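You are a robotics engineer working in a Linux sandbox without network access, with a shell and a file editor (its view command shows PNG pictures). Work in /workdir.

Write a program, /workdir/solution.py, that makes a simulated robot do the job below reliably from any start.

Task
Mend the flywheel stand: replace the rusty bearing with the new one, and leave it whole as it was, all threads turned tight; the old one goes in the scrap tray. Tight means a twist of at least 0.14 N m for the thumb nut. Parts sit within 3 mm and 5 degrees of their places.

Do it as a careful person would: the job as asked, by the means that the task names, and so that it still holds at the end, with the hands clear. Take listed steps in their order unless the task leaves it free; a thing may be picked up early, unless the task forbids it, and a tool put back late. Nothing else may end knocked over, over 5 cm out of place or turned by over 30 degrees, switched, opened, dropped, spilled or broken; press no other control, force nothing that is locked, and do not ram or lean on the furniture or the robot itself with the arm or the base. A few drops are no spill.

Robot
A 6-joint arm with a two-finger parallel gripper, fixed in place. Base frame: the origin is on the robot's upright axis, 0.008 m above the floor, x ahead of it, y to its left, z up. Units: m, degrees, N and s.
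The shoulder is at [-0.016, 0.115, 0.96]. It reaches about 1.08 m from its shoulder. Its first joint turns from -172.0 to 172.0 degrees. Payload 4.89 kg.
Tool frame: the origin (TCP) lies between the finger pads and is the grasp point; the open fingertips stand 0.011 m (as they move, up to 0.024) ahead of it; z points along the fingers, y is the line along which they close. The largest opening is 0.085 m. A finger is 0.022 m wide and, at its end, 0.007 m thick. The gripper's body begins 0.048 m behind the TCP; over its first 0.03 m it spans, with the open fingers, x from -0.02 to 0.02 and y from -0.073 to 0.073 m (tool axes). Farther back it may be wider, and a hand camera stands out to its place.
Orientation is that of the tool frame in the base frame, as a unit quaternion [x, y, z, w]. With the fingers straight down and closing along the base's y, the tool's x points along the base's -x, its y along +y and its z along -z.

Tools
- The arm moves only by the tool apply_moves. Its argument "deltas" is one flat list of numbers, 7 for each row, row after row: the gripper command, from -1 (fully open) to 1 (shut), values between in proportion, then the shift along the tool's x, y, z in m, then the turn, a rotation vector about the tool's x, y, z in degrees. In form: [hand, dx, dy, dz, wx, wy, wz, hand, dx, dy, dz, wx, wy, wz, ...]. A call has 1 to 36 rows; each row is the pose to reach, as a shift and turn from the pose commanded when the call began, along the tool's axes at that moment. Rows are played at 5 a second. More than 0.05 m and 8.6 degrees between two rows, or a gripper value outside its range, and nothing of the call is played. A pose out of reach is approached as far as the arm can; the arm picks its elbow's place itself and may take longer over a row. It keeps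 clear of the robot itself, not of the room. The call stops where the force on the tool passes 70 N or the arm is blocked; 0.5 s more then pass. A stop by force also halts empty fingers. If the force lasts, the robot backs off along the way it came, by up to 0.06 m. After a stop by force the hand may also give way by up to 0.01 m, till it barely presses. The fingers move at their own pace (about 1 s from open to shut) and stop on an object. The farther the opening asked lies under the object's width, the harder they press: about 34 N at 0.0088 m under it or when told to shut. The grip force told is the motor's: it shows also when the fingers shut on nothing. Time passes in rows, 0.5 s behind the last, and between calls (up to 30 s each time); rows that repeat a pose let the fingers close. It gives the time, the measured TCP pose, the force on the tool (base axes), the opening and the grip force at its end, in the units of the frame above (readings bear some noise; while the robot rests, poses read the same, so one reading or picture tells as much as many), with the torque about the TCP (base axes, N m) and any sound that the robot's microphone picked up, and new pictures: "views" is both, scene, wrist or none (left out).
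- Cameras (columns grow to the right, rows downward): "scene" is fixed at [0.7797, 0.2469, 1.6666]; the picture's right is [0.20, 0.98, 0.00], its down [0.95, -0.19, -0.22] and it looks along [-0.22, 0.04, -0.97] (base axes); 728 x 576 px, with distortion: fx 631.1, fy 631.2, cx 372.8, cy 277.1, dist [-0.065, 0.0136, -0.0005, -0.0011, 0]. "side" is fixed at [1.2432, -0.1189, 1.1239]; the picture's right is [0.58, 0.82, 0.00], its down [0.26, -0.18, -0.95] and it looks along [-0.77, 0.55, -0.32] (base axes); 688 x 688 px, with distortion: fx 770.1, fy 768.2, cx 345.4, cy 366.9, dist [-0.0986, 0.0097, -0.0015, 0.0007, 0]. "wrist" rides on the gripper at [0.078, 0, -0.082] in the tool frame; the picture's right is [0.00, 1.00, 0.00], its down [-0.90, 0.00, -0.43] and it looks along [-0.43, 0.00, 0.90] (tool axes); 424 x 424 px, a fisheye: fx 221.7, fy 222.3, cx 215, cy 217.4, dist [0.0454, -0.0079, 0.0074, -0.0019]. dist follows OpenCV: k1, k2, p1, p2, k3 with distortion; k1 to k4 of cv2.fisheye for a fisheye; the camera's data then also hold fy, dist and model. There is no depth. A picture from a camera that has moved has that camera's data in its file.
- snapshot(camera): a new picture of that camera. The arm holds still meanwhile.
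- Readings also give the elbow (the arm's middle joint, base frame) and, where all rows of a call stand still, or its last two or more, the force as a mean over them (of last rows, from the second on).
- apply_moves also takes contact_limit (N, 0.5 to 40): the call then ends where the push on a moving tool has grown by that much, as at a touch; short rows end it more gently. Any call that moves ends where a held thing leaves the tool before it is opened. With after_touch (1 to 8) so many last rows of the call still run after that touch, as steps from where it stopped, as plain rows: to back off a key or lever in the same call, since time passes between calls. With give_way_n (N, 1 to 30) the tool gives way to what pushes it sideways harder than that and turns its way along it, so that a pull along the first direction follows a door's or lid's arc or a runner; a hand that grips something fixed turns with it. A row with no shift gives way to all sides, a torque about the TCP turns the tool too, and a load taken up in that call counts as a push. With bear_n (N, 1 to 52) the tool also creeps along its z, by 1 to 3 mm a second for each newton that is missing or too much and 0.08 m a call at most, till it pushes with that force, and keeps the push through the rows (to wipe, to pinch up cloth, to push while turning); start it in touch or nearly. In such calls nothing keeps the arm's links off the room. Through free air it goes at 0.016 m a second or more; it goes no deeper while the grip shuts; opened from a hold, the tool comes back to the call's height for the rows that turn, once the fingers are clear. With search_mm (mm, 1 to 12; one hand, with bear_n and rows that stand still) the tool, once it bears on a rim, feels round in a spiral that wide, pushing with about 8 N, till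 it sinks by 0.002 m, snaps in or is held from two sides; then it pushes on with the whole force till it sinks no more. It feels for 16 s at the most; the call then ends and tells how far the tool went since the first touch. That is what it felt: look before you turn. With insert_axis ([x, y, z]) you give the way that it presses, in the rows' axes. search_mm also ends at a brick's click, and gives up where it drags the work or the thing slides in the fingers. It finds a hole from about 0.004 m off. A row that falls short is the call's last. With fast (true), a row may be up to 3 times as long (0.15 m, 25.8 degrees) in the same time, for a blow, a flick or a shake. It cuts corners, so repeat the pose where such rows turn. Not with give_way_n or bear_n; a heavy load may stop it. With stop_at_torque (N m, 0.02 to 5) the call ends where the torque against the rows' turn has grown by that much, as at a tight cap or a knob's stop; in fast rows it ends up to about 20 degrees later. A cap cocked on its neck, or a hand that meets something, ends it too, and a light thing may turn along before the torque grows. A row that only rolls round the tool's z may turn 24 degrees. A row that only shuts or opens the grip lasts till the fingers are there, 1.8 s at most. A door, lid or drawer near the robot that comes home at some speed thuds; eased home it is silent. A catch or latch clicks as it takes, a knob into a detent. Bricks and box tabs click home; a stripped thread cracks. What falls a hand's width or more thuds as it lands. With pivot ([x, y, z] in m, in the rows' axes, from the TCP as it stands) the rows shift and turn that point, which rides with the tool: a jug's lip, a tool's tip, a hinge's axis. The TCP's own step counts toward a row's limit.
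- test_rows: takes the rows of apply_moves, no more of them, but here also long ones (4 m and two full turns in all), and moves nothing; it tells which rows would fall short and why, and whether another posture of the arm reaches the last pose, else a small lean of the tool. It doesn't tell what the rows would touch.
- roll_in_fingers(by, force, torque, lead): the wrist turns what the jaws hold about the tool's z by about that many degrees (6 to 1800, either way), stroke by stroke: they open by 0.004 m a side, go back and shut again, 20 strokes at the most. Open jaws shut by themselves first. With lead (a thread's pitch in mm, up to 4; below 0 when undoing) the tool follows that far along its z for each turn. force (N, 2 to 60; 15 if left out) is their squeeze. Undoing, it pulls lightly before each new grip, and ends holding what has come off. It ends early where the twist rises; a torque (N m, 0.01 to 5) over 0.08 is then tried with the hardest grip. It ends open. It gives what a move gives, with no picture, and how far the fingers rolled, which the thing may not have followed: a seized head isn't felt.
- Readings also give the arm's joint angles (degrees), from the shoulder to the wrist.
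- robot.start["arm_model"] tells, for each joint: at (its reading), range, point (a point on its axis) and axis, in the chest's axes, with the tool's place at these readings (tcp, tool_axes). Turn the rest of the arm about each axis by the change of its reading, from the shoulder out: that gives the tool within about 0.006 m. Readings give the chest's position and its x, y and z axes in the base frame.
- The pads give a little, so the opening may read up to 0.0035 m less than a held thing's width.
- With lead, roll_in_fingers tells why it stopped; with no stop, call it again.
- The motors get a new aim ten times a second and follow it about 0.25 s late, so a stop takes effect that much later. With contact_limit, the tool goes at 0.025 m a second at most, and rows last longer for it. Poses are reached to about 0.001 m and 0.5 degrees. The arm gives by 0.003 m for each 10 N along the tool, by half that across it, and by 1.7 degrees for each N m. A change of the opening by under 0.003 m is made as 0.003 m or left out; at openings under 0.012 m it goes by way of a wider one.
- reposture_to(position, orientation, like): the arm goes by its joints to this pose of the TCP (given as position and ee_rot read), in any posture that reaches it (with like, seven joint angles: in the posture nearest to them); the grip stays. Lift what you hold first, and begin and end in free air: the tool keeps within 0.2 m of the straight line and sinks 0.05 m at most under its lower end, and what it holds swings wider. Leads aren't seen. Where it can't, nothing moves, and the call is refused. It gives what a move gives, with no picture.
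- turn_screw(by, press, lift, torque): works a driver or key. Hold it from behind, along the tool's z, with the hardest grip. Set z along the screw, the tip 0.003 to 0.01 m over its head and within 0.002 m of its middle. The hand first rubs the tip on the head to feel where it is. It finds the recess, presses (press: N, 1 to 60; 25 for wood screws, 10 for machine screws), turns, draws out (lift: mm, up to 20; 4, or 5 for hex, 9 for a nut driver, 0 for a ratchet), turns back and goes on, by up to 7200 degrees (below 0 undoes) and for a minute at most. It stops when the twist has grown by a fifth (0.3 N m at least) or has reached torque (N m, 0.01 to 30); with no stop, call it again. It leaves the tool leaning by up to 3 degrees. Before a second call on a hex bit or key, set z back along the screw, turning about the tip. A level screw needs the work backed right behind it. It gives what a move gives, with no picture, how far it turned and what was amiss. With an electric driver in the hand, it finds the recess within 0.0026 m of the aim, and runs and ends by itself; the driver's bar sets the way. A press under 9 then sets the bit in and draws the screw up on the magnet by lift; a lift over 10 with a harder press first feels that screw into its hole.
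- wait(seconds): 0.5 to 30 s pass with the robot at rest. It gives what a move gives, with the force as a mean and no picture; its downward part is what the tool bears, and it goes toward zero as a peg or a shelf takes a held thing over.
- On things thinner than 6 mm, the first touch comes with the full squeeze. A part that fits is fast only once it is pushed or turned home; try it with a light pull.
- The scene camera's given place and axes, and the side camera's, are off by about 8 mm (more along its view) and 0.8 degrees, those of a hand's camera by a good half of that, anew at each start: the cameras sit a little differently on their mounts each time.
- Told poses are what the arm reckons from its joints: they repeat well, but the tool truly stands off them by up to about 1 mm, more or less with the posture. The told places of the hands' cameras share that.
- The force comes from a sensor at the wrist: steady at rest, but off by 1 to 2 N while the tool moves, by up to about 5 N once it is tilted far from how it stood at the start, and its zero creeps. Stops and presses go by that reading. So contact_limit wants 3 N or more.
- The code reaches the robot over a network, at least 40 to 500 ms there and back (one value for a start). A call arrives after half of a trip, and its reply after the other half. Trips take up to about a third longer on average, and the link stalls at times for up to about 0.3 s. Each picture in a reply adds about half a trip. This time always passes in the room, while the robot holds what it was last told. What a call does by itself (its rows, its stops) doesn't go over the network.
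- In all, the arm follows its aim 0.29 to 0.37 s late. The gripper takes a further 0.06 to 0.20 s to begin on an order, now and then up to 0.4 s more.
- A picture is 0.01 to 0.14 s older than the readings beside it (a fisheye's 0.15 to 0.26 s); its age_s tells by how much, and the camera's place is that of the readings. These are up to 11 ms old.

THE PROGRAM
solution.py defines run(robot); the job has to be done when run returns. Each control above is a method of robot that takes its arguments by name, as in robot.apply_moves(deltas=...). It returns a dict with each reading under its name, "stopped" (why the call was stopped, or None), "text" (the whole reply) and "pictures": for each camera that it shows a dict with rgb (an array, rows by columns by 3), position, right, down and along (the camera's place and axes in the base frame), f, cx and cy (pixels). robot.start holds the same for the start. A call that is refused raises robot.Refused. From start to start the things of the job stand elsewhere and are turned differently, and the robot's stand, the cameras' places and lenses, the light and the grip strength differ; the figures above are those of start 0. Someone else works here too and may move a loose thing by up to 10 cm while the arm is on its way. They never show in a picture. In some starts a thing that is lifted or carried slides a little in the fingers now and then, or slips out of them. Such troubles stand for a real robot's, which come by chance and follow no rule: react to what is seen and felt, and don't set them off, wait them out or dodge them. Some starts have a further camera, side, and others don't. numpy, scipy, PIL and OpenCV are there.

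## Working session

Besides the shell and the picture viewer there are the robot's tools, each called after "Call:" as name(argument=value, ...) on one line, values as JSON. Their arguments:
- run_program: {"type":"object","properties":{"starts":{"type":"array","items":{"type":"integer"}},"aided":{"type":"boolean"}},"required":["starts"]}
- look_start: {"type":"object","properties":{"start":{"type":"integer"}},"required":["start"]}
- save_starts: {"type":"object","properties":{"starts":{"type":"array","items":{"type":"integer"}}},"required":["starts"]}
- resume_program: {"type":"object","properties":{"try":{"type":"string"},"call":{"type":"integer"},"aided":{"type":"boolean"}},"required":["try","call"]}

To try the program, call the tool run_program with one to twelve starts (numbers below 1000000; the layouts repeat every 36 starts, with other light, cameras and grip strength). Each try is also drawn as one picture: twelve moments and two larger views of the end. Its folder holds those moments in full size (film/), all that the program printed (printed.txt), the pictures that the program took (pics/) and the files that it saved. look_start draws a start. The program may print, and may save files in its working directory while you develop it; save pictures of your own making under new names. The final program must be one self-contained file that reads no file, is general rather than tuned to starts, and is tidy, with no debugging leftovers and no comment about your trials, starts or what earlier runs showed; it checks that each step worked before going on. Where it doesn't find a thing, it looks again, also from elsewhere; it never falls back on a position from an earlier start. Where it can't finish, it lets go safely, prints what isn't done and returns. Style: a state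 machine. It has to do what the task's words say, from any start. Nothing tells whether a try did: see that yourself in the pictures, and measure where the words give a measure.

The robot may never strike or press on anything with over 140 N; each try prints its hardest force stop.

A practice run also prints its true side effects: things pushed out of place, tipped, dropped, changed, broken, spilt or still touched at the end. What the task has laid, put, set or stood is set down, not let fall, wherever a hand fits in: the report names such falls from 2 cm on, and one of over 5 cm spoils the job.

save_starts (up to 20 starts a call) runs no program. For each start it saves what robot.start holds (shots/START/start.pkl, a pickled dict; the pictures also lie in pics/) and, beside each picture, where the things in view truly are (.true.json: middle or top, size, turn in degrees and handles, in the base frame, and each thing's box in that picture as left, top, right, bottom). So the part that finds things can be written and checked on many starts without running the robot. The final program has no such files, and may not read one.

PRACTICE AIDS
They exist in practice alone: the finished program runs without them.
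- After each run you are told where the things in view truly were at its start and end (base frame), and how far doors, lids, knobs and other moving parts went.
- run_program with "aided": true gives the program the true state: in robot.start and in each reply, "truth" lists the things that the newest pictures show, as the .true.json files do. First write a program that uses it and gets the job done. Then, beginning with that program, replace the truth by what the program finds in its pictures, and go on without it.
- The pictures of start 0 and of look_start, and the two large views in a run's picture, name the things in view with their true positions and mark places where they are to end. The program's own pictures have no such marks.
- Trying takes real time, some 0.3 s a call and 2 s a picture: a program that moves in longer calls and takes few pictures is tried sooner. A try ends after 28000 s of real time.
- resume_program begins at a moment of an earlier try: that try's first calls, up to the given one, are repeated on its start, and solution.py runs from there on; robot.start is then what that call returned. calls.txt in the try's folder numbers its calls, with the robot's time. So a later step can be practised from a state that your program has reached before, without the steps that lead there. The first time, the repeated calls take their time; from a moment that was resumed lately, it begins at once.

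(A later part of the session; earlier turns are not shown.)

```bash
cd /workdir && sed -n 331,800p src/4_job.py; cat dev/hook.py dev/build.sh dev/sh.sh dev/ed.py
```

```text
        for twist in (120, -120, 0):
            self.travel(self.stand, twist)
            add(self.look())
        found = fit(views, self.stand_model(), self.stand, leeway(0.02, 0.02, 0.03, 10, scale=0.05),
                    (20, 2, 2), arm.mount, edges)
        if found.quality < 0.6:
            raise Setback("the pictures of the stand disagree")
        self.stand = found.pose
        error = self.feel(0.056 * self.scale, DISC_TOP, 0.03) - self.level(DISC_TOP)
        self.stand[2] += error
        self.travel(self.stand)
        nut_foot = (self.nut_top() - self.level()) / self.scale - NUT.height
        model = [*self.stand_model()[:-1], *raised(NUT.solids[:1], nut_foot)]
        mount = found.mount + np.r_[views[0].axes @ UP * error, 0, 0, 0]
        self.stand, quality, arm.mount = fit(views, model, self.stand, leeway(0.02, 0.02, 0, 10, scale=0.05),
                                             (3, 2), mount)
        if quality < 0.6:
            raise Setback("what was felt of the stand disagrees with its pictures")
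        mark = mark_angle(views[3:], self.on_axis(WHEEL.seat))
        self.mark = None if mark is None else mark - self.stand[3]

    def nut_top(self):
        return self.feel(0.014, NUT.seat + NUT.height + 0.004, 0.012)

    def survey_desk(self):
        """Note where the tray and the new bearing are, and choose places for the parts taken off."""
        self.arm.rise(self.level() + TRAVEL_HEIGHT)
        self.arm.open(WIDE_OPEN)
        views = list(self.look_round(self.stand, (13, -13, 0)))
        for view in views:
            tray = self.spot_tray(view, view.aim(self.level()), 0.3)
            bearing = self.spot(NEW, view, view.aim(self.level()), 0.3)
            self.tray = tray if self.tray is None else self.tray
            if bearing is not None:
                self.loose[NEW] = bearing
        if self.tray is None:
            self.locate_tray()
        if NEW not in self.loose:
            self.loose[NEW] = self.search(NEW.name, lambda *where: self.spot(NEW, *where), self.stand)
        self.map = DeskMap(views, self.stand, self.things())
        self.parking[WHEEL] = self.free_place(WHEEL)
        self.parking[NUT] = self.free_place(NUT, [(WHEEL.solids[0], self.parking[WHEEL])])

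    def straddle_nut(self):
        pose = pose_of([*self.stand[:2], self.nut_top() - NUT.height * self.scale])
        self.straddle(NUT, pose)
        return pose

    def unscrew(self):
        arm = self.arm
        foot_below = arm.position[2] - self.straddle_nut()[2]
        foot_below = NUT.tips * self.scale + tip_reach(NUT.width * self.scale)
        for _ in range(7):
            arm.roll(-5, force=30, torque=0.5)
            if abs(arm.width - NUT.width * self.scale) < 0.003:
                self.grasp(NUT, arm.position - UP * foot_below)
                return
            if arm.position[2] - foot_below > self.level(SPINDLE_TOP):
                break
        raise Setback("the thumb nut does not come off")

    def take(self, part):
        """Get a part into the hand, off the spindle or from wherever it lies."""
        arm = self.arm
        if part not in self.stack:
            grip = self.locate(part)
            self.straddle(part, self.loose[part], *grip)
            self.grasp(part, self.loose[part])
            self.sight_held()
            return
        self.locate_stand()
        if part is NUT:
            self.unscrew()
        else:
            self.straddle(part, self.on_axis(part.seat))
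            self.grasp(part, self.on_axis(part.seat))
        self.sight_held()
        clear = self.level(SPINDLE_TOP) + 0.012 - self.held_pose()[2]
        if arm.touch(arm.position + UP * clear, force=30, step=0.004):
            raise Setback(f"the {part.name} sticks on the spindle")

    def park(self, part):
        self.set_down(self.parking[part], self.best_grip(part, self.parking[part])[0])

    def scrap(self, part):
        self.locate_tray()
        self.sight_held()
        across = self.tray[3] + 90 * (self.tray[7] > 0)
        self.set_down(np.r_[self.tray[:2], self.level(TRAY_FLOOR)], wrapped(across - arm_yaw(self.tray), 180))

    def mount(self, part):
        self.thread_on()

    def press(self, part):
        """Push the bearing down the shaft with the fingertips until it meets its shoulder."""
        arm = self.arm
        self.locate_stand()
        opening = SHAFT_WIDTH * self.scale + 0.005
        self.feel(opening, part.rest + part.height, 0.012)
        home = self.level(part.seat + part.height) + tip_reach(opening)
        unloaded = arm.force[2]
        for _ in range(30):
            z = arm.position[2]
            arm.play([(arm.position - UP * 0.004, arm.angles)] * 2)
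            gap, push = arm.position[2] - home, arm.force[2] - unloaded
            if push > 56 or (gap < 0.001 and z - arm.position[2] < 0.0005):
                break
        arm.move(arm.position + UP * 0.04, step=0.005)
        if gap >= 0.001:
            raise Setback(f"the {part.name} stands {gap * 1000:.0f} mm proud")

    def align(self, part):
        """Turn the flywheel until its index mark points the way it did."""
        arm, seat = self.arm, self.on_axis(part.seat)
        for twist in (0, 0, 90, 90, -90, -90) if self.mark is not None else ():
            self.locate_stand(twist)
            mark = mark_angle([self.look()], seat)
            if mark is None:
                continue
            error = wrapped(self.stand[3] + self.mark - mark)
            if abs(error) < 2:
                return
            self.straddle(part, seat, -error / 2)
            arm.grasp(part.width * self.scale)
            arm.glide(arm.position, arm.angles + [error, 0, 0], stop_at_torque=0.3)
            arm.open(part.width * self.scale + 0.011)

    def tighten(self, part):
        arm = self.arm
        self.locate_stand()
        self.straddle_nut()
        if not any(arm.roll(5, force=20, torque=0.2) for _ in range(6)):
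            raise Setback("the thumb nut does not run down")
        arm.grasp(part.width * self.scale)
        arm.glide(arm.position, arm.angles - [20, 0, 0], spin=1, stop_at_torque=FINAL_TWIST)
        arm.open(part.width * self.scale + 0.011)
        self.travel(self.stand)
        gap = self.nut_top() - self.level(part.seat + part.height)
        if gap > 0.0015:
            raise Setback(f"the thumb nut stands {gap * 1000:.0f} mm proud")

    def withdraw(self):
        self.travel(self.stand, height=SURVEY_HEIGHT)
        self.arm.open(WIDE_OPEN)

    STATES = {
        "find the stand": State(find_stand, None, "measure the stand", "find the stand"),
        "measure the stand": State(measure_stand, None, "survey the desk", "find the stand"),
        "survey the desk": State(survey_desk, None, "take off the nut", "survey the desk"),
        "take off the nut": State(take, NUT, "park the nut", "take off the nut"),
        "park the nut": State(park, NUT, "take off the flywheel", "take off the nut"),
        "take off the flywheel": State(take, WHEEL, "park the flywheel", "take off the flywheel"),
        "park the flywheel": State(park, WHEEL, "pull the rusty bearing", "take off the flywheel"),
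        "pull the rusty bearing": State(take, OLD, "scrap the rusty bearing", "pull the rusty bearing"),
        "scrap the rusty bearing": State(scrap, OLD, "fetch the new bearing", "pull the rusty bearing"),
        "fetch the new bearing": State(take, NEW, "put on the new bearing", "fetch the new bearing"),
        "put on the new bearing": State(mount, NEW, "press the new bearing home", "fetch the new bearing"),
        "press the new bearing home": State(press, NEW, "fetch the flywheel", "press the new bearing home"),
        "fetch the flywheel": State(take, WHEEL, "put on the flywheel", "fetch the flywheel"),
        "put on the flywheel": State(mount, WHEEL, "align the flywheel", "fetch the flywheel"),
        "align the flywheel": State(align, WHEEL, "fetch the nut", "align the flywheel"),
        "fetch the nut": State(take, NUT, "put on the nut", "fetch the nut"),
        "put on the nut": State(mount, NUT, "tighten the nut", "fetch the nut"),
        "tighten the nut": State(tighten, NUT, "withdraw", "tighten the nut"),
        "withdraw": State(withdraw, None, None, "withdraw"),
    }

    def step(self, name):
        state = self.STATES[name]
        try:
            state.action(self, *filter(None, [state.part]))
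            return state.then
        except Setback as setback:
            print(f"{name}: {setback}")
            self.setbacks[name] += 1
            if isinstance(setback, Dropped) and self.hold:
                self.loose[self.hold.part] = pose_of([*self.arm.position[:2], self.level()], scale=self.scale)
                self.hold = None
            return name if self.hold else state.otherwise

    def run(self):
        self.setbacks = Counter()
        name = next(iter(self.STATES))
        while name and max(self.setbacks.values(), default=0) < 2:
            name = self.step(name)
        print("Not done: " + name if name else "Done.")


def run(robot):
    Job(robot).run()


# ======== development hook ========
import pickle as _pk, time as _tm, traceback as _tb, os as _os
np.set_printoptions(precision=4, suppress=True, linewidth=200)
class _Rec:
    def __init__(s, robot):
        s.r=robot; s.start=robot.start; s.Refused=robot.Refused; s.log=[('start',{},robot.start)]; s.truth={}; s.f=open('dev.txt','w'); s.n=0; s.eat(robot.start); s.t0=_tm.time()
    def say(s,*a): print(*a,file=s.f,flush=True)
    def eat(s,rep):
        for t in rep.get('truth') or []:
            o=s.truth.get(t['name']); s.truth[t['name']]=t
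            if o and 'centre' in t and t['name'] in ('flywheel stand base','scrap tray') and apart(t['centre'],o['centre'])>0.0015: s.say('!! moved',t['name'],o['centre'],t['centre'],o['yaw'],t['yaw'])
    def __getattr__(s,name):
        def call(**k):
            try: rep=getattr(s.r,name)(**k)
            except s.Refused as e: s.say('!! refused',name,e); raise
            s.n+=1; s.log.append((name,k,rep)); s.eat(rep); d=k.get('deltas'); o={a:b for a,b in k.items() if a!='deltas'}
            if 'position' in rep:
                e=(Rotation.from_quat(rep['ee_rot'])*TURN_OVER).as_euler('ZYX',degrees=True).round(1)
                s.say(' ',s.n,'t%.0f'%rep['clock'],'mv%d'%(len(d)//7) if d else name,o or '',(np.array(rep['position'])*1000).round(1),e,'j6',rep['joint angles'][-1],'F',rep.get('mean force',rep['force']),'Tz',rep['torque'][2],'w%.1f'%(rep['gripper_width']*1000),rep['grasp_force'],rep.get('fingers rolled',''),(rep['stopped'] or '').replace('the force on the tool changed by as much as was asked','TOUCH').split('; the commanded')[0][:110])
                if rep.get('heard'): s.say('!! heard',rep['heard'])
            else: s.say(' ',s.n,name,o)
            return rep
        return call
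_N={'flywheel':'brass flywheel'}
def _tr(rec,name):
    t=rec.truth.get(_N.get(name,name))
    return None if t is None else (np.array([*t['centre'][:2],t['foot_top_z'][0]]),t['yaw'],t['tilt'])
def _err(rec,name,pose):
    t=_tr(rec,name)
    return '' if t is None else 'ERR %s mm true yaw %s tilt %s'%(((pose[:3]-t[0])*1000).round(1),t[1],t[2])
def _wrap(cls,name,after):
    f=getattr(cls,name)
    def g(self,*a,**k):
        r=f(self,*a,**k); after(self,r,*a,**k); return r
    setattr(cls,name,g)
_wrap(Bench,'locate_stand',lambda j,r,*a,**k:j.robot.say('# stand',j.stand,_err(j.robot,'flywheel stand base',j.stand)))
_wrap(Bench,'locate',lambda j,r,p,*a,**k:p in j.loose and j.robot.say('# locate',p.name,j.loose[p],r,_err(j.robot,p.name,j.loose[p])))
_wrap(Bench,'sight_held',lambda j,r,*a,**k:j.robot.say('# held',j.hold.part.name,(j.hold.offset*1000).round(1),'pitch %.1f'%j.hold.pitch,'seen-hold',((j.hold.seen-[*j.hold.offset,j.hold.pitch])*[1000,1000,1000,1]).round(1),'q %.2f'%_last[0].quality,_err(j.robot,j.hold.part.name,j.held_pose())))
_wrap(Bench,'feel',lambda j,r,*a,**k:j.robot.say('# feel',a,'-> nominal %.1f'%((r-j.level())/j.scale*1000)))
_wrap(Bench,'locate_tray',lambda j,r,*a,**k:j.robot.say('# tray',j.tray,(0.082*j.tray[6]*np.array([1+j.tray[7],1-j.tray[7]])-0.006).round(3),'q %.2f'%_last[0].quality,j.robot.truth.get('scrap')))
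_last=[None]; _fit=fit
def fit(*a,**k):
    _last[0]=_fit(*a,**k); return _last[0]
_step=Job.step
def _s(self,name):
    r=self.robot; r.say('==',name,'call',r.n,'real %.0f'%(_tm.time()-r.t0))
    d={k:v for k,v in self.__dict__.items() if k not in('robot','arm')}; _pk.dump((name,_enc(d),{k:v for k,v in self.arm.__dict__.items() if k in('mount','opening','held_width')}),open('state%d.pkl'%r.n,'wb'))
    return _step(self,name)
Job.step=_s
_P={p.name:p for p in (OLD,NEW,WHEEL,NUT)}
def _enc(o):
    if isinstance(o,Part): return '@'+o.name
    if isinstance(o,Hold): return {'@hold':[_enc(x) for x in o]}
    if isinstance(o,DeskMap): return {'@map':{k:(v.astype(np.float32) if v.dtype==float else v) for k,v in o.__dict__.items()}}
    if isinstance(o,Counter): return o
    if isinstance(o,dict): return {_enc(k):_enc(v) for k,v in o.items()}
    if isinstance(o,list): return [_enc(x) for x in o]
    return o
def _dec(o):
    if isinstance(o,str) and o[:1]=='@': return _P[o[1:]]
    if isinstance(o,Counter): return o
    if isinstance(o,dict):
        if '@hold' in o: return Hold(*_dec(o['@hold']))
        if '@map' in o: m=DeskMap.__new__(DeskMap); m.__dict__.update(o['@map']); return m
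        return {_dec(k):_dec(v) for k,v in o.items()}
    if isinstance(o,list): return [_dec(x) for x in o]
    return o
import builtins as _b, zlib as _z
_open=open
class _Z:
    def __init__(s,n): s.n=n
    def write(s,b): s.b=getattr(s,'b',b'')+bytes(b); _open(s.n,'wb').write(_z.compress(s.b,1))
def run(robot):
    rec=_Rec(robot)
    globals()['print']=lambda *a,**k:(_b.print(*a,**k),'file' in k or rec.say('!!',*a))
    job=Job(rec)
    try:
        if RESUME:
            name,d,a=_pk.load(open(RESUME,'rb')); job.__dict__.update(_dec(d)); job.arm.__dict__.update(a); job.setbacks=Counter(); rec.n=int(RESUME.split('state')[-1][:-4])
            rec.start=dict(rec.start,pictures={'scene':0,'wrist':0})
            job.STATES={name:Job.STATES[name],**Job.STATES}
        EXTRA(job,rec)
    except Exception: print(_tb.format_exc()[-900:])
    finally:
        try: rec.snapshot(camera='wrist')
        except Exception: pass
        for n in ('flywheel stand base','new bearing','brass flywheel','thumb nut','rusty bearing','scrap tray'): rec.say('# end',n,_tr(rec,n))
        rec.say('# real %.0f'%(_tm.time()-rec.t0),'mount',job.arm.mount)
        for _,_,r in rec.log:
            for p in (r.get('pictures') or {}).values():
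                if isinstance(p,dict) and p['rgb'].ndim==3: p['rgb']=cv2.imencode('.png',np.asarray(p['rgb']))[1].ravel()
        _pk.dump(rec.log,open('log.pkl','wb'))
def EXTRA(job,rec): job.run()
#!/bin/bash
# build.sh final | dev [resume-state] [extra.py]
cd /workdir
cat src/1_head.py src/2_vision.py src/3_arm.py src/4_job.py > solution.py
if [ "$1" != final ]; then cat dev/hook.py >> solution.py; echo "RESUME='${2:+/workdir/$2}'" >> solution.py; [ -n "$3" ] && cat $3 >> solution.py; fi
python -c "import solution" && wc -l solution.py
#!/bin/bash
# sh.sh run from to : compact log lines between two call numbers
awk -v a=$2 -v b=$3 '/^  [0-9]/{n=$1} n>=a&&n<=b' /workdir/runs/$1/dev.txt | sed -E "s/ t[0-9]+ / /; s/\{'contact_limit': ([0-9.]+)\}/cl\1/; s/\{'views': 'wrist'\}/LOOK/; s/stopped in row/r/; s/ +/ /g; s/, /,/g" | cut -c1-${4:-140}
import glob
def sub(a,b,n=1):
    hits=[f for f in sorted(glob.glob('/workdir/src/*.py'))+['/workdir/dev/hook.py'] if a in open(f).read()]
    assert len(hits)==1,(hits,a); s=open(hits[0]).read(); assert n==0 or s.count(a)==n,(s.count(a),a); open(hits[0],'w').write(s.replace(a,b))
def span(a,b,new):
    hits=[f for f in sorted(glob.glob('/workdir/src/*.py')) if a in open(f).read()]
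    assert len(hits)==1,(hits,a); s=open(hits[0]).read(); assert s.count(a)==1,a; i=s.index(a); j=s.index(b,i+1); open(hits[0],'w').write(s[:i]+new+s[j:])
```

```bash
cd /workdir && cat dev/rp.py dev/t6.py dev/lg.py dev/tr.py; ls runs dev; cat start0/pics/000_scene.true.json 2>/dev/null | head -50
```

```text
import sys,glob,re,pickle,time; sys.path.insert(0,'/workdir/dev')
from lg import loadlog
exec(''.join(open(f).read() for f in sorted(glob.glob('/workdir/src/*.py')))+open('/workdir/dev/hook.py').read())
np.set_printoptions(precision=1,suppress=True,linewidth=170)
class Fake:
    def __init__(s,r): s.start=r
    def apply_moves(s,**k): return s.start
def arm_at(r,m):
    a=Arm(Fake(r)); a.mount=m; return a
def last_state(d):
    f=max(glob.glob(d+'/state*.pkl'),key=lambda f:int(f.split('state')[-1][:-4])); n,j,a=pickle.load(open(f,'rb')); return _dec(j),a
def events(d,tag):
    n=0
    for l in open(d+'/dev.txt'):
        if re.match(r'  \d+ ',l): n=int(l.split()[0])
        elif l.startswith(tag): yield n,l
def part_in(l): return [p for p in (OLD,NEW,WHEEL,NUT) if p.name in l][0]
def true_pose(r,part,s):
    for t in r.get('truth') or []:
        if t['name']==_N.get(part.name,part.name): return pose_of([*t['centre'][:2],t['centre'][2]-part.height*s/2],scale=s),t['tilt']
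    return None,None
def overlay(v,solids,pose,half=50,out=400,label=''):
    c=v.project(place(pose,np.array([0,0,solids[-1].high/2]))).round().astype(int); k=out/(2*half)
    im=cv2.warpAffine(v.rgb[...,::-1],np.array([[k,0,-k*(c[0]-half)],[0,k,-k*(c[1]-half)]],float),(out,out),flags=cv2.INTER_CUBIC); im=((im.clip(0,255)/255)**0.6*255).astype(np.uint8)
    for p in v.project(place(pose,silhouette(v,solids,pose)[0])):
        cv2.circle(im,tuple(np.rint((p-c+half)*k).astype(int)),1,(0,255,0) if v.shows(p[None,None])[0,0] else (255,0,0),-1)
    cv2.putText(im,label,(3,14),0,0.5,(0,255,255),1); return im
def sheet(ims,n):
    ims=list(ims)
    while len(ims)%n: ims.append(ims[0]*0)
    cv2.imwrite('/workdir/v/a.jpg',np.vstack([np.hstack(ims[i:i+n]) for i in range(0,len(ims),n)]))
from rp import *
data=[]
for d in sorted(glob.glob('/workdir/runs/014_*')):
    L=loadlog(d); j,a=last_state(d); s=j['stand'][6]; prev=None
    for n,l in events(d,'# held'):
        p=part_in(l); off=np.array(re.search(r'\[(.*?)\]',l).group(1).split(),float)/1000; pitch=float(re.search(r'pitch (\S+)',l).group(1))
        arm=arm_at(L[n][2],a['mount']); pose=pose_of(arm.position+arm.turn.apply(off),arm.angles[0],arm.angles[1]-pitch,arm.angles[2],s)
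        fresh=len(L[n-1][1].get('deltas',[]))==42 and L[n-2][0]!='roll_in_fingers'
        if fresh: data.append((p.name,arm.look(),pose,d[-2:]+' %d'%n))
pickle.dump([(n,v.picture,v.open,v.origin,v.axes,p,l) for n,v,p,l in data],open('/workdir/dev/fresh.pkl','wb'))
ims=[]
for p in (WHEEL,NEW,OLD,NUT):
    D=[x for x in data if x[0]==p.name]; print(len(D))
    ims+=[overlay(v,p.solids,pose,80 if p is WHEEL else 42,380,l) for _,v,pose,l in (D[::max(1,len(D)//4)])[:4]]
sheet(ims,4)
import pickle,cv2,numpy as np,sys,glob
def loadlog(d):
    L=pickle.load(open(d+'/log.pkl','rb'))
    for _,_,r in L:
        for p in (r.get('pictures') or {}).values():
            if isinstance(p,dict) and p['rgb'].ndim==1: p['rgb']=cv2.imdecode(p['rgb'],1)
    return L
if __name__=='__main__':
    # lg.py run from to [cam] [crop]
    d=glob.glob('/workdir/runs/'+sys.argv[1])[0]; L=loadlog(d); a,b=int(sys.argv[2]),int(sys.argv[3]); crop='crop' in sys.argv; ims=[]
    for i,(n,k,r) in enumerate(L):
        if a<=i<=b:
            for c,p in (r.get('pictures') or {}).items():
                im=p['rgb'][...,::-1]
                if crop and c=='wrist': im=im[110:350,95:335]
                im=cv2.resize(((im/255.)**0.7*255).astype(np.uint8),(400,400)); cv2.putText(im,str(i),(3,16),0,0.6,(0,255,255),2); ims.append(im)
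    ims=ims[:12]; n=min(4,len(ims))
    while len(ims)%n: ims.append(ims[0]*0)
    cv2.imwrite('/workdir/v/a.jpg',np.vstack([np.hstack(ims[i:i+n]) for i in range(0,len(ims),n)]))
import sys; sys.path.insert(0,'/workdir/dev')
from lg import *
from scipy.spatial.transform import Rotation
# tr.py run name from to : true place of a thing, also in the hand's frame
L=pickle.load(open('/workdir/runs/'+sys.argv[1]+'/log.pkl','rb')); last=None
for i,(n,k,r) in enumerate(L):
    if int(sys.argv[3])<=i<=int(sys.argv[4]) and 'position' in r:
        for t in r.get('truth') or []:
            if sys.argv[2] in t['name'] and 'centre' in t:
                H=Rotation.from_quat(r['ee_rot'])*Rotation.from_euler('y',180,degrees=True); o=(H.inv().apply(np.array(t['centre'])-r['position'])*1000).round(); cur=(t['centre'],t['tilt'])
                if cur!=last: print(i,t['centre'],'yaw',t['yaw'],'tilt',t['tilt'],'in hand',o)
                last=cur
dev:
build.sh
cal.pkl
cam.py
e1.py
e2.py
e3.py
e4.py
e5.py
e6.py
e7.py
e8.py
e9.py
ed.py
exlib.py
fresh.pkl
hook.py
lg.py
mont.py
rp.py
sh.sh
t1.py
t2.py
t3.py
t4.py
t5.py
t6.py
tr.py
v1.py
x.py

runs:
003_start9
004_start9
005_start9
006_start9
007_start9
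008_start9
009_start9
010_start9
011_start0
011_start1
011_start14
011_start16
011_start18
011_start21
011_start23
011_start29
011_start3
011_start30
011_start32
011_start8
012_start9
013_start9
014_start0
014_start1
014_start14
014_start16
014_start23
014_start8
015_start8
```

View /workdir/start0/pics/000_side.png

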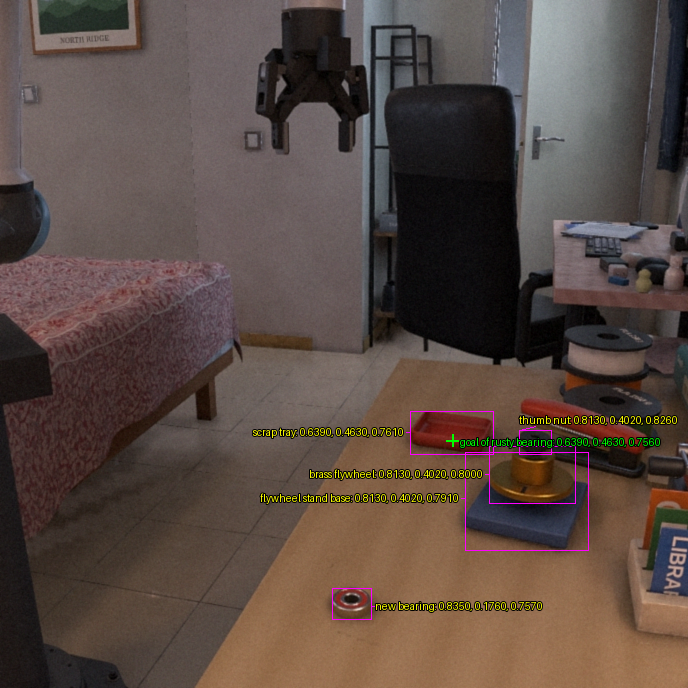

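```bash
cd /workdir && grep -E '^(==|#|!!)' runs/014_start16/dev.txt | cut -c1-190
```

```text
== find the stand call 0 real 0
== measure the stand call 1 real 2
# feel (np.float64(0.051664588793778575), 0.042, 0.03) -> nominal 37.6
# feel (0.014, 0.08900000000000001, 0.012) -> nominal 86.6
== survey the desk call 29 real 41
== take off the nut call 37 real 55
# stand [ 0.8859  0.2211  0.768  98.9087  0.      0.      0.9217  0.    ] ERR [-0.1  0.1  0. ] mm true yaw -81.0 tilt 0
# feel (0.014, 0.08900000000000001, 0.012) -> nominal 86.7
# held thumb nut [ -0.   -0.  -27.2] pitch -0.0 seen-hold [-0.8  0.1 -2.6  1.4] q 0.85 ERR [0.1 0.5 4.3] mm true yaw 150.0 tilt 2
== park the nut call 56 real 316
== take off the flywheel call 62 real 332
# stand [ 0.8858  0.2211  0.768  98.9803  0.      0.      0.9217  0.    ] ERR [-0.2  0.1  0. ] mm true yaw -81.0 tilt 0
# held flywheel [  0.5  -0.  -33.6] pitch -0.2 seen-hold [ 0.8  0.2 -1.1  0.7] q 0.78 ERR [-0.2  0.3 -0.7] mm true yaw -81.0 tilt 0
!! take off the flywheel: a part slipped out of the fingers
== take off the flywheel call 72 real 348
# locate flywheel [ 0.8857  0.2213  0.7995  0.      0.5495 -0.3322  0.9217  0.    ] (0.0, 0.0) ERR [-0.3  0.3  0.5] mm true yaw -80.0 tilt 0
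# held flywheel [ -0.2   0.  -33.9] pitch -0.1 seen-hold [-0.6  0.3 -0.8 -4.4] q 0.83 ERR [-0.3  0.2  0.5] mm true yaw -80.0 tilt 0
== park the flywheel call 85 real 365
!! heard thud
!! park the flywheel: a part slipped out of the fingers
== take off the flywheel call 87 real 369
# locate flywheel [0.9237 0.0922 0.768  0.     0.     0.     0.9173 0.    ] (0.0, 0.0) ERR [-0.3 -0.8  0. ] mm true yaw -87.0 tilt 0
# held flywheel [ -0.1  -0.  -33.5] pitch -0.1 seen-hold [ 0.6  0.1 -1.3  0.6] q 0.73 ERR [-0.3  0.1  0. ] mm true yaw -87.0 tilt 0
== park the flywheel call 104 real 388
== pull the rusty bearing call 110 real 399
# stand [ 0.8859  0.2211  0.768  98.9255  0.      0.      0.9217  0.    ] ERR [-0.1  0.1  0. ] mm true yaw -81.0 tilt 0
# held rusty bearing [ -0.    0.  -25.8] pitch -0.2 seen-hold [0.4 0.1 0.6 3.9] q 0.52 ERR [-0.1  0.1 -0.5] mm true yaw -81.0 tilt 0
== scrap the rusty bearing call 120 real 413
# tray [ 0.6836  0.3962  0.768  -0.7861  0.      0.      0.9231 -0.0363] [0.067 0.072] q 0.97 {'name': 'scrap', 'top': [0.685, 0.398, 0.772], 'size': [0.07, 0.082], 'yaw': 179.0}
# held rusty bearing [  0.8   0.  -27.4] pitch -1.7 seen-hold [ 0.4 -0.1  0.6  3.9] q 0.80 ERR [-177.5  185.    -2.3] mm true yaw -81.0 tilt 0
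== fetch the new bearing call 129 real 428
# locate new bearing [0.7429 0.2394 0.768  0.     0.     0.     0.9282 0.    ] (0.0, 0.0) ERR [-1.1  0.4  0. ] mm true yaw 103.0 tilt 0
# held new bearing [ -0.7  -0.  -26. ] pitch -0.2 seen-hold [-0.4  0.1  0.7  0.2] q 0.93 ERR [-1.1  0.4  0. ] mm true yaw 103.0 tilt 0
== put on the new bearing call 141 real 441
# stand [ 0.8858  0.2211  0.768  98.8752  0.      0.      0.9217  0.    ] ERR [-0.2  0.1  0. ] mm true yaw -81.0 tilt 0
# held new bearing [ -0.7  -0.  -26. ] pitch -0.2 seen-hold [-0.4  0.1  0.7  0.2] q 0.88 ERR [-0.  -0.2 -0.3] mm true yaw 100.0 tilt 0
== press the new bearing home call 151 real 457
# stand [ 0.8861  0.2211  0.768  98.9616  0.      0.      0.9217  0.    ] ERR [0.1 0.1 0. ] mm true yaw -81.0 tilt 0
# feel (np.float64(0.016060998954674343), 0.076, 0.012) -> nominal 76.2
== fetch the flywheel call 177 real 489
# locate flywheel [0.9432 0.0554 0.768  0.     0.     0.     0.9172 0.    ] (0.0, 0.0) ERR [-0.8  0.4  0. ] mm true yaw -89.0 tilt 0
!! fetch the flywheel: the fingers met 26 mm instead of 39 mm
== fetch the flywheel call 190 real 502
# locate flywheel [0.8897 0.0646 0.768  0.     0.     0.     0.9175 0.    ] (0.0, 0.0) ERR [-0.3 -0.4  0. ] mm true yaw -88.0 tilt 0
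# held flywheel [  0.1  -0.  -33.8] pitch 0.0 seen-hold [ 0.9  0.2 -1.1  0.5] q 0.77 ERR [-0.3  0.7  0. ] mm true yaw -88.0 tilt 0
== put on the flywheel call 208 real 522
# stand [ 0.8862  0.2211  0.768  98.7448  0.      0.      0.9217  0.    ] ERR [0.2 0.1 0. ] mm true yaw -81.0 tilt 0
# held flywheel [ -2.   -0.  -31.8] pitch -0.5 seen-hold [ 0.9  0.1 -1.1  0.5] q 0.70 ERR [-2.3  0.4  2. ] mm true yaw -77.0 tilt 0
== align the flywheel call 220 real 549
# stand [ 0.8869  0.2214  0.768  98.9699  0.      0.      0.9217  0.    ] ERR [-0.1  0.4  0. ] mm true yaw -81.0 tilt 0
# stand [ 0.8868  0.2212  0.768  98.9161  0.      0.      0.9217  0.    ] ERR [-0.2  0.2  0. ] mm true yaw -81.0 tilt 0
== fetch the nut call 235 real 568
# locate thumb nut [0.8395 0.349  0.768  0.     0.     0.     0.9185 0.    ] (0.0, 0.0) ERR [-0.5  0.   0. ] mm true yaw 10.0 tilt 0
# held thumb nut [ -0.1  -0.  -27.1] pitch 0.1 seen-hold [0.1 0.1 0.2 1.5] q 0.84 ERR [-0.6  0.4  0. ] mm true yaw 10.0 tilt 0
== put on the nut call 247 real 581
# stand [ 0.8867  0.2211  0.768  98.9615  0.      0.      0.9217  0.    ] ERR [-0.3  0.1  0. ] mm true yaw -81.0 tilt 0
# held thumb nut [ -0.1  -0.  -27.1] pitch 0.1 seen-hold [0.1 0.1 0.2 1.5] q 0.82 ERR [-1.  -0.   0.2] mm true yaw 1.0 tilt 0
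== tighten the nut call 261 real 601
# stand [ 0.8866  0.221   0.768  98.9361  0.      0.      0.9217  0.    ] ERR [-0.4  0.   0. ] mm true yaw -81.0 tilt 0
# feel (0.014, 0.08900000000000001, 0.012) -> nominal 94.1
# feel (0.014, 0.08900000000000001, 0.012) -> nominal 85.2
== withdraw call 288 real 835
!! Done.
# end flywheel stand base (array([0.887, 0.221, 0.768]), -81.0, 0)
# end new bearing (array([0.887, 0.221, 0.798]), 100.0, 0)
# end brass flywheel (array([0.887, 0.221, 0.8  ]), -83.0, 0)
# end thumb nut (array([0.887, 0.221, 0.832]), -106.0, 0)
# end rusty bearing (array([0.683, 0.396, 0.772]), -88.0, 0)
# end scrap tray (array([0.685, 0.398, 0.768]), 179.0, 0)
# real 839 mount [-0.0055 -0.0039 -0.0015  0.2944  0.1474  0.3486]
```

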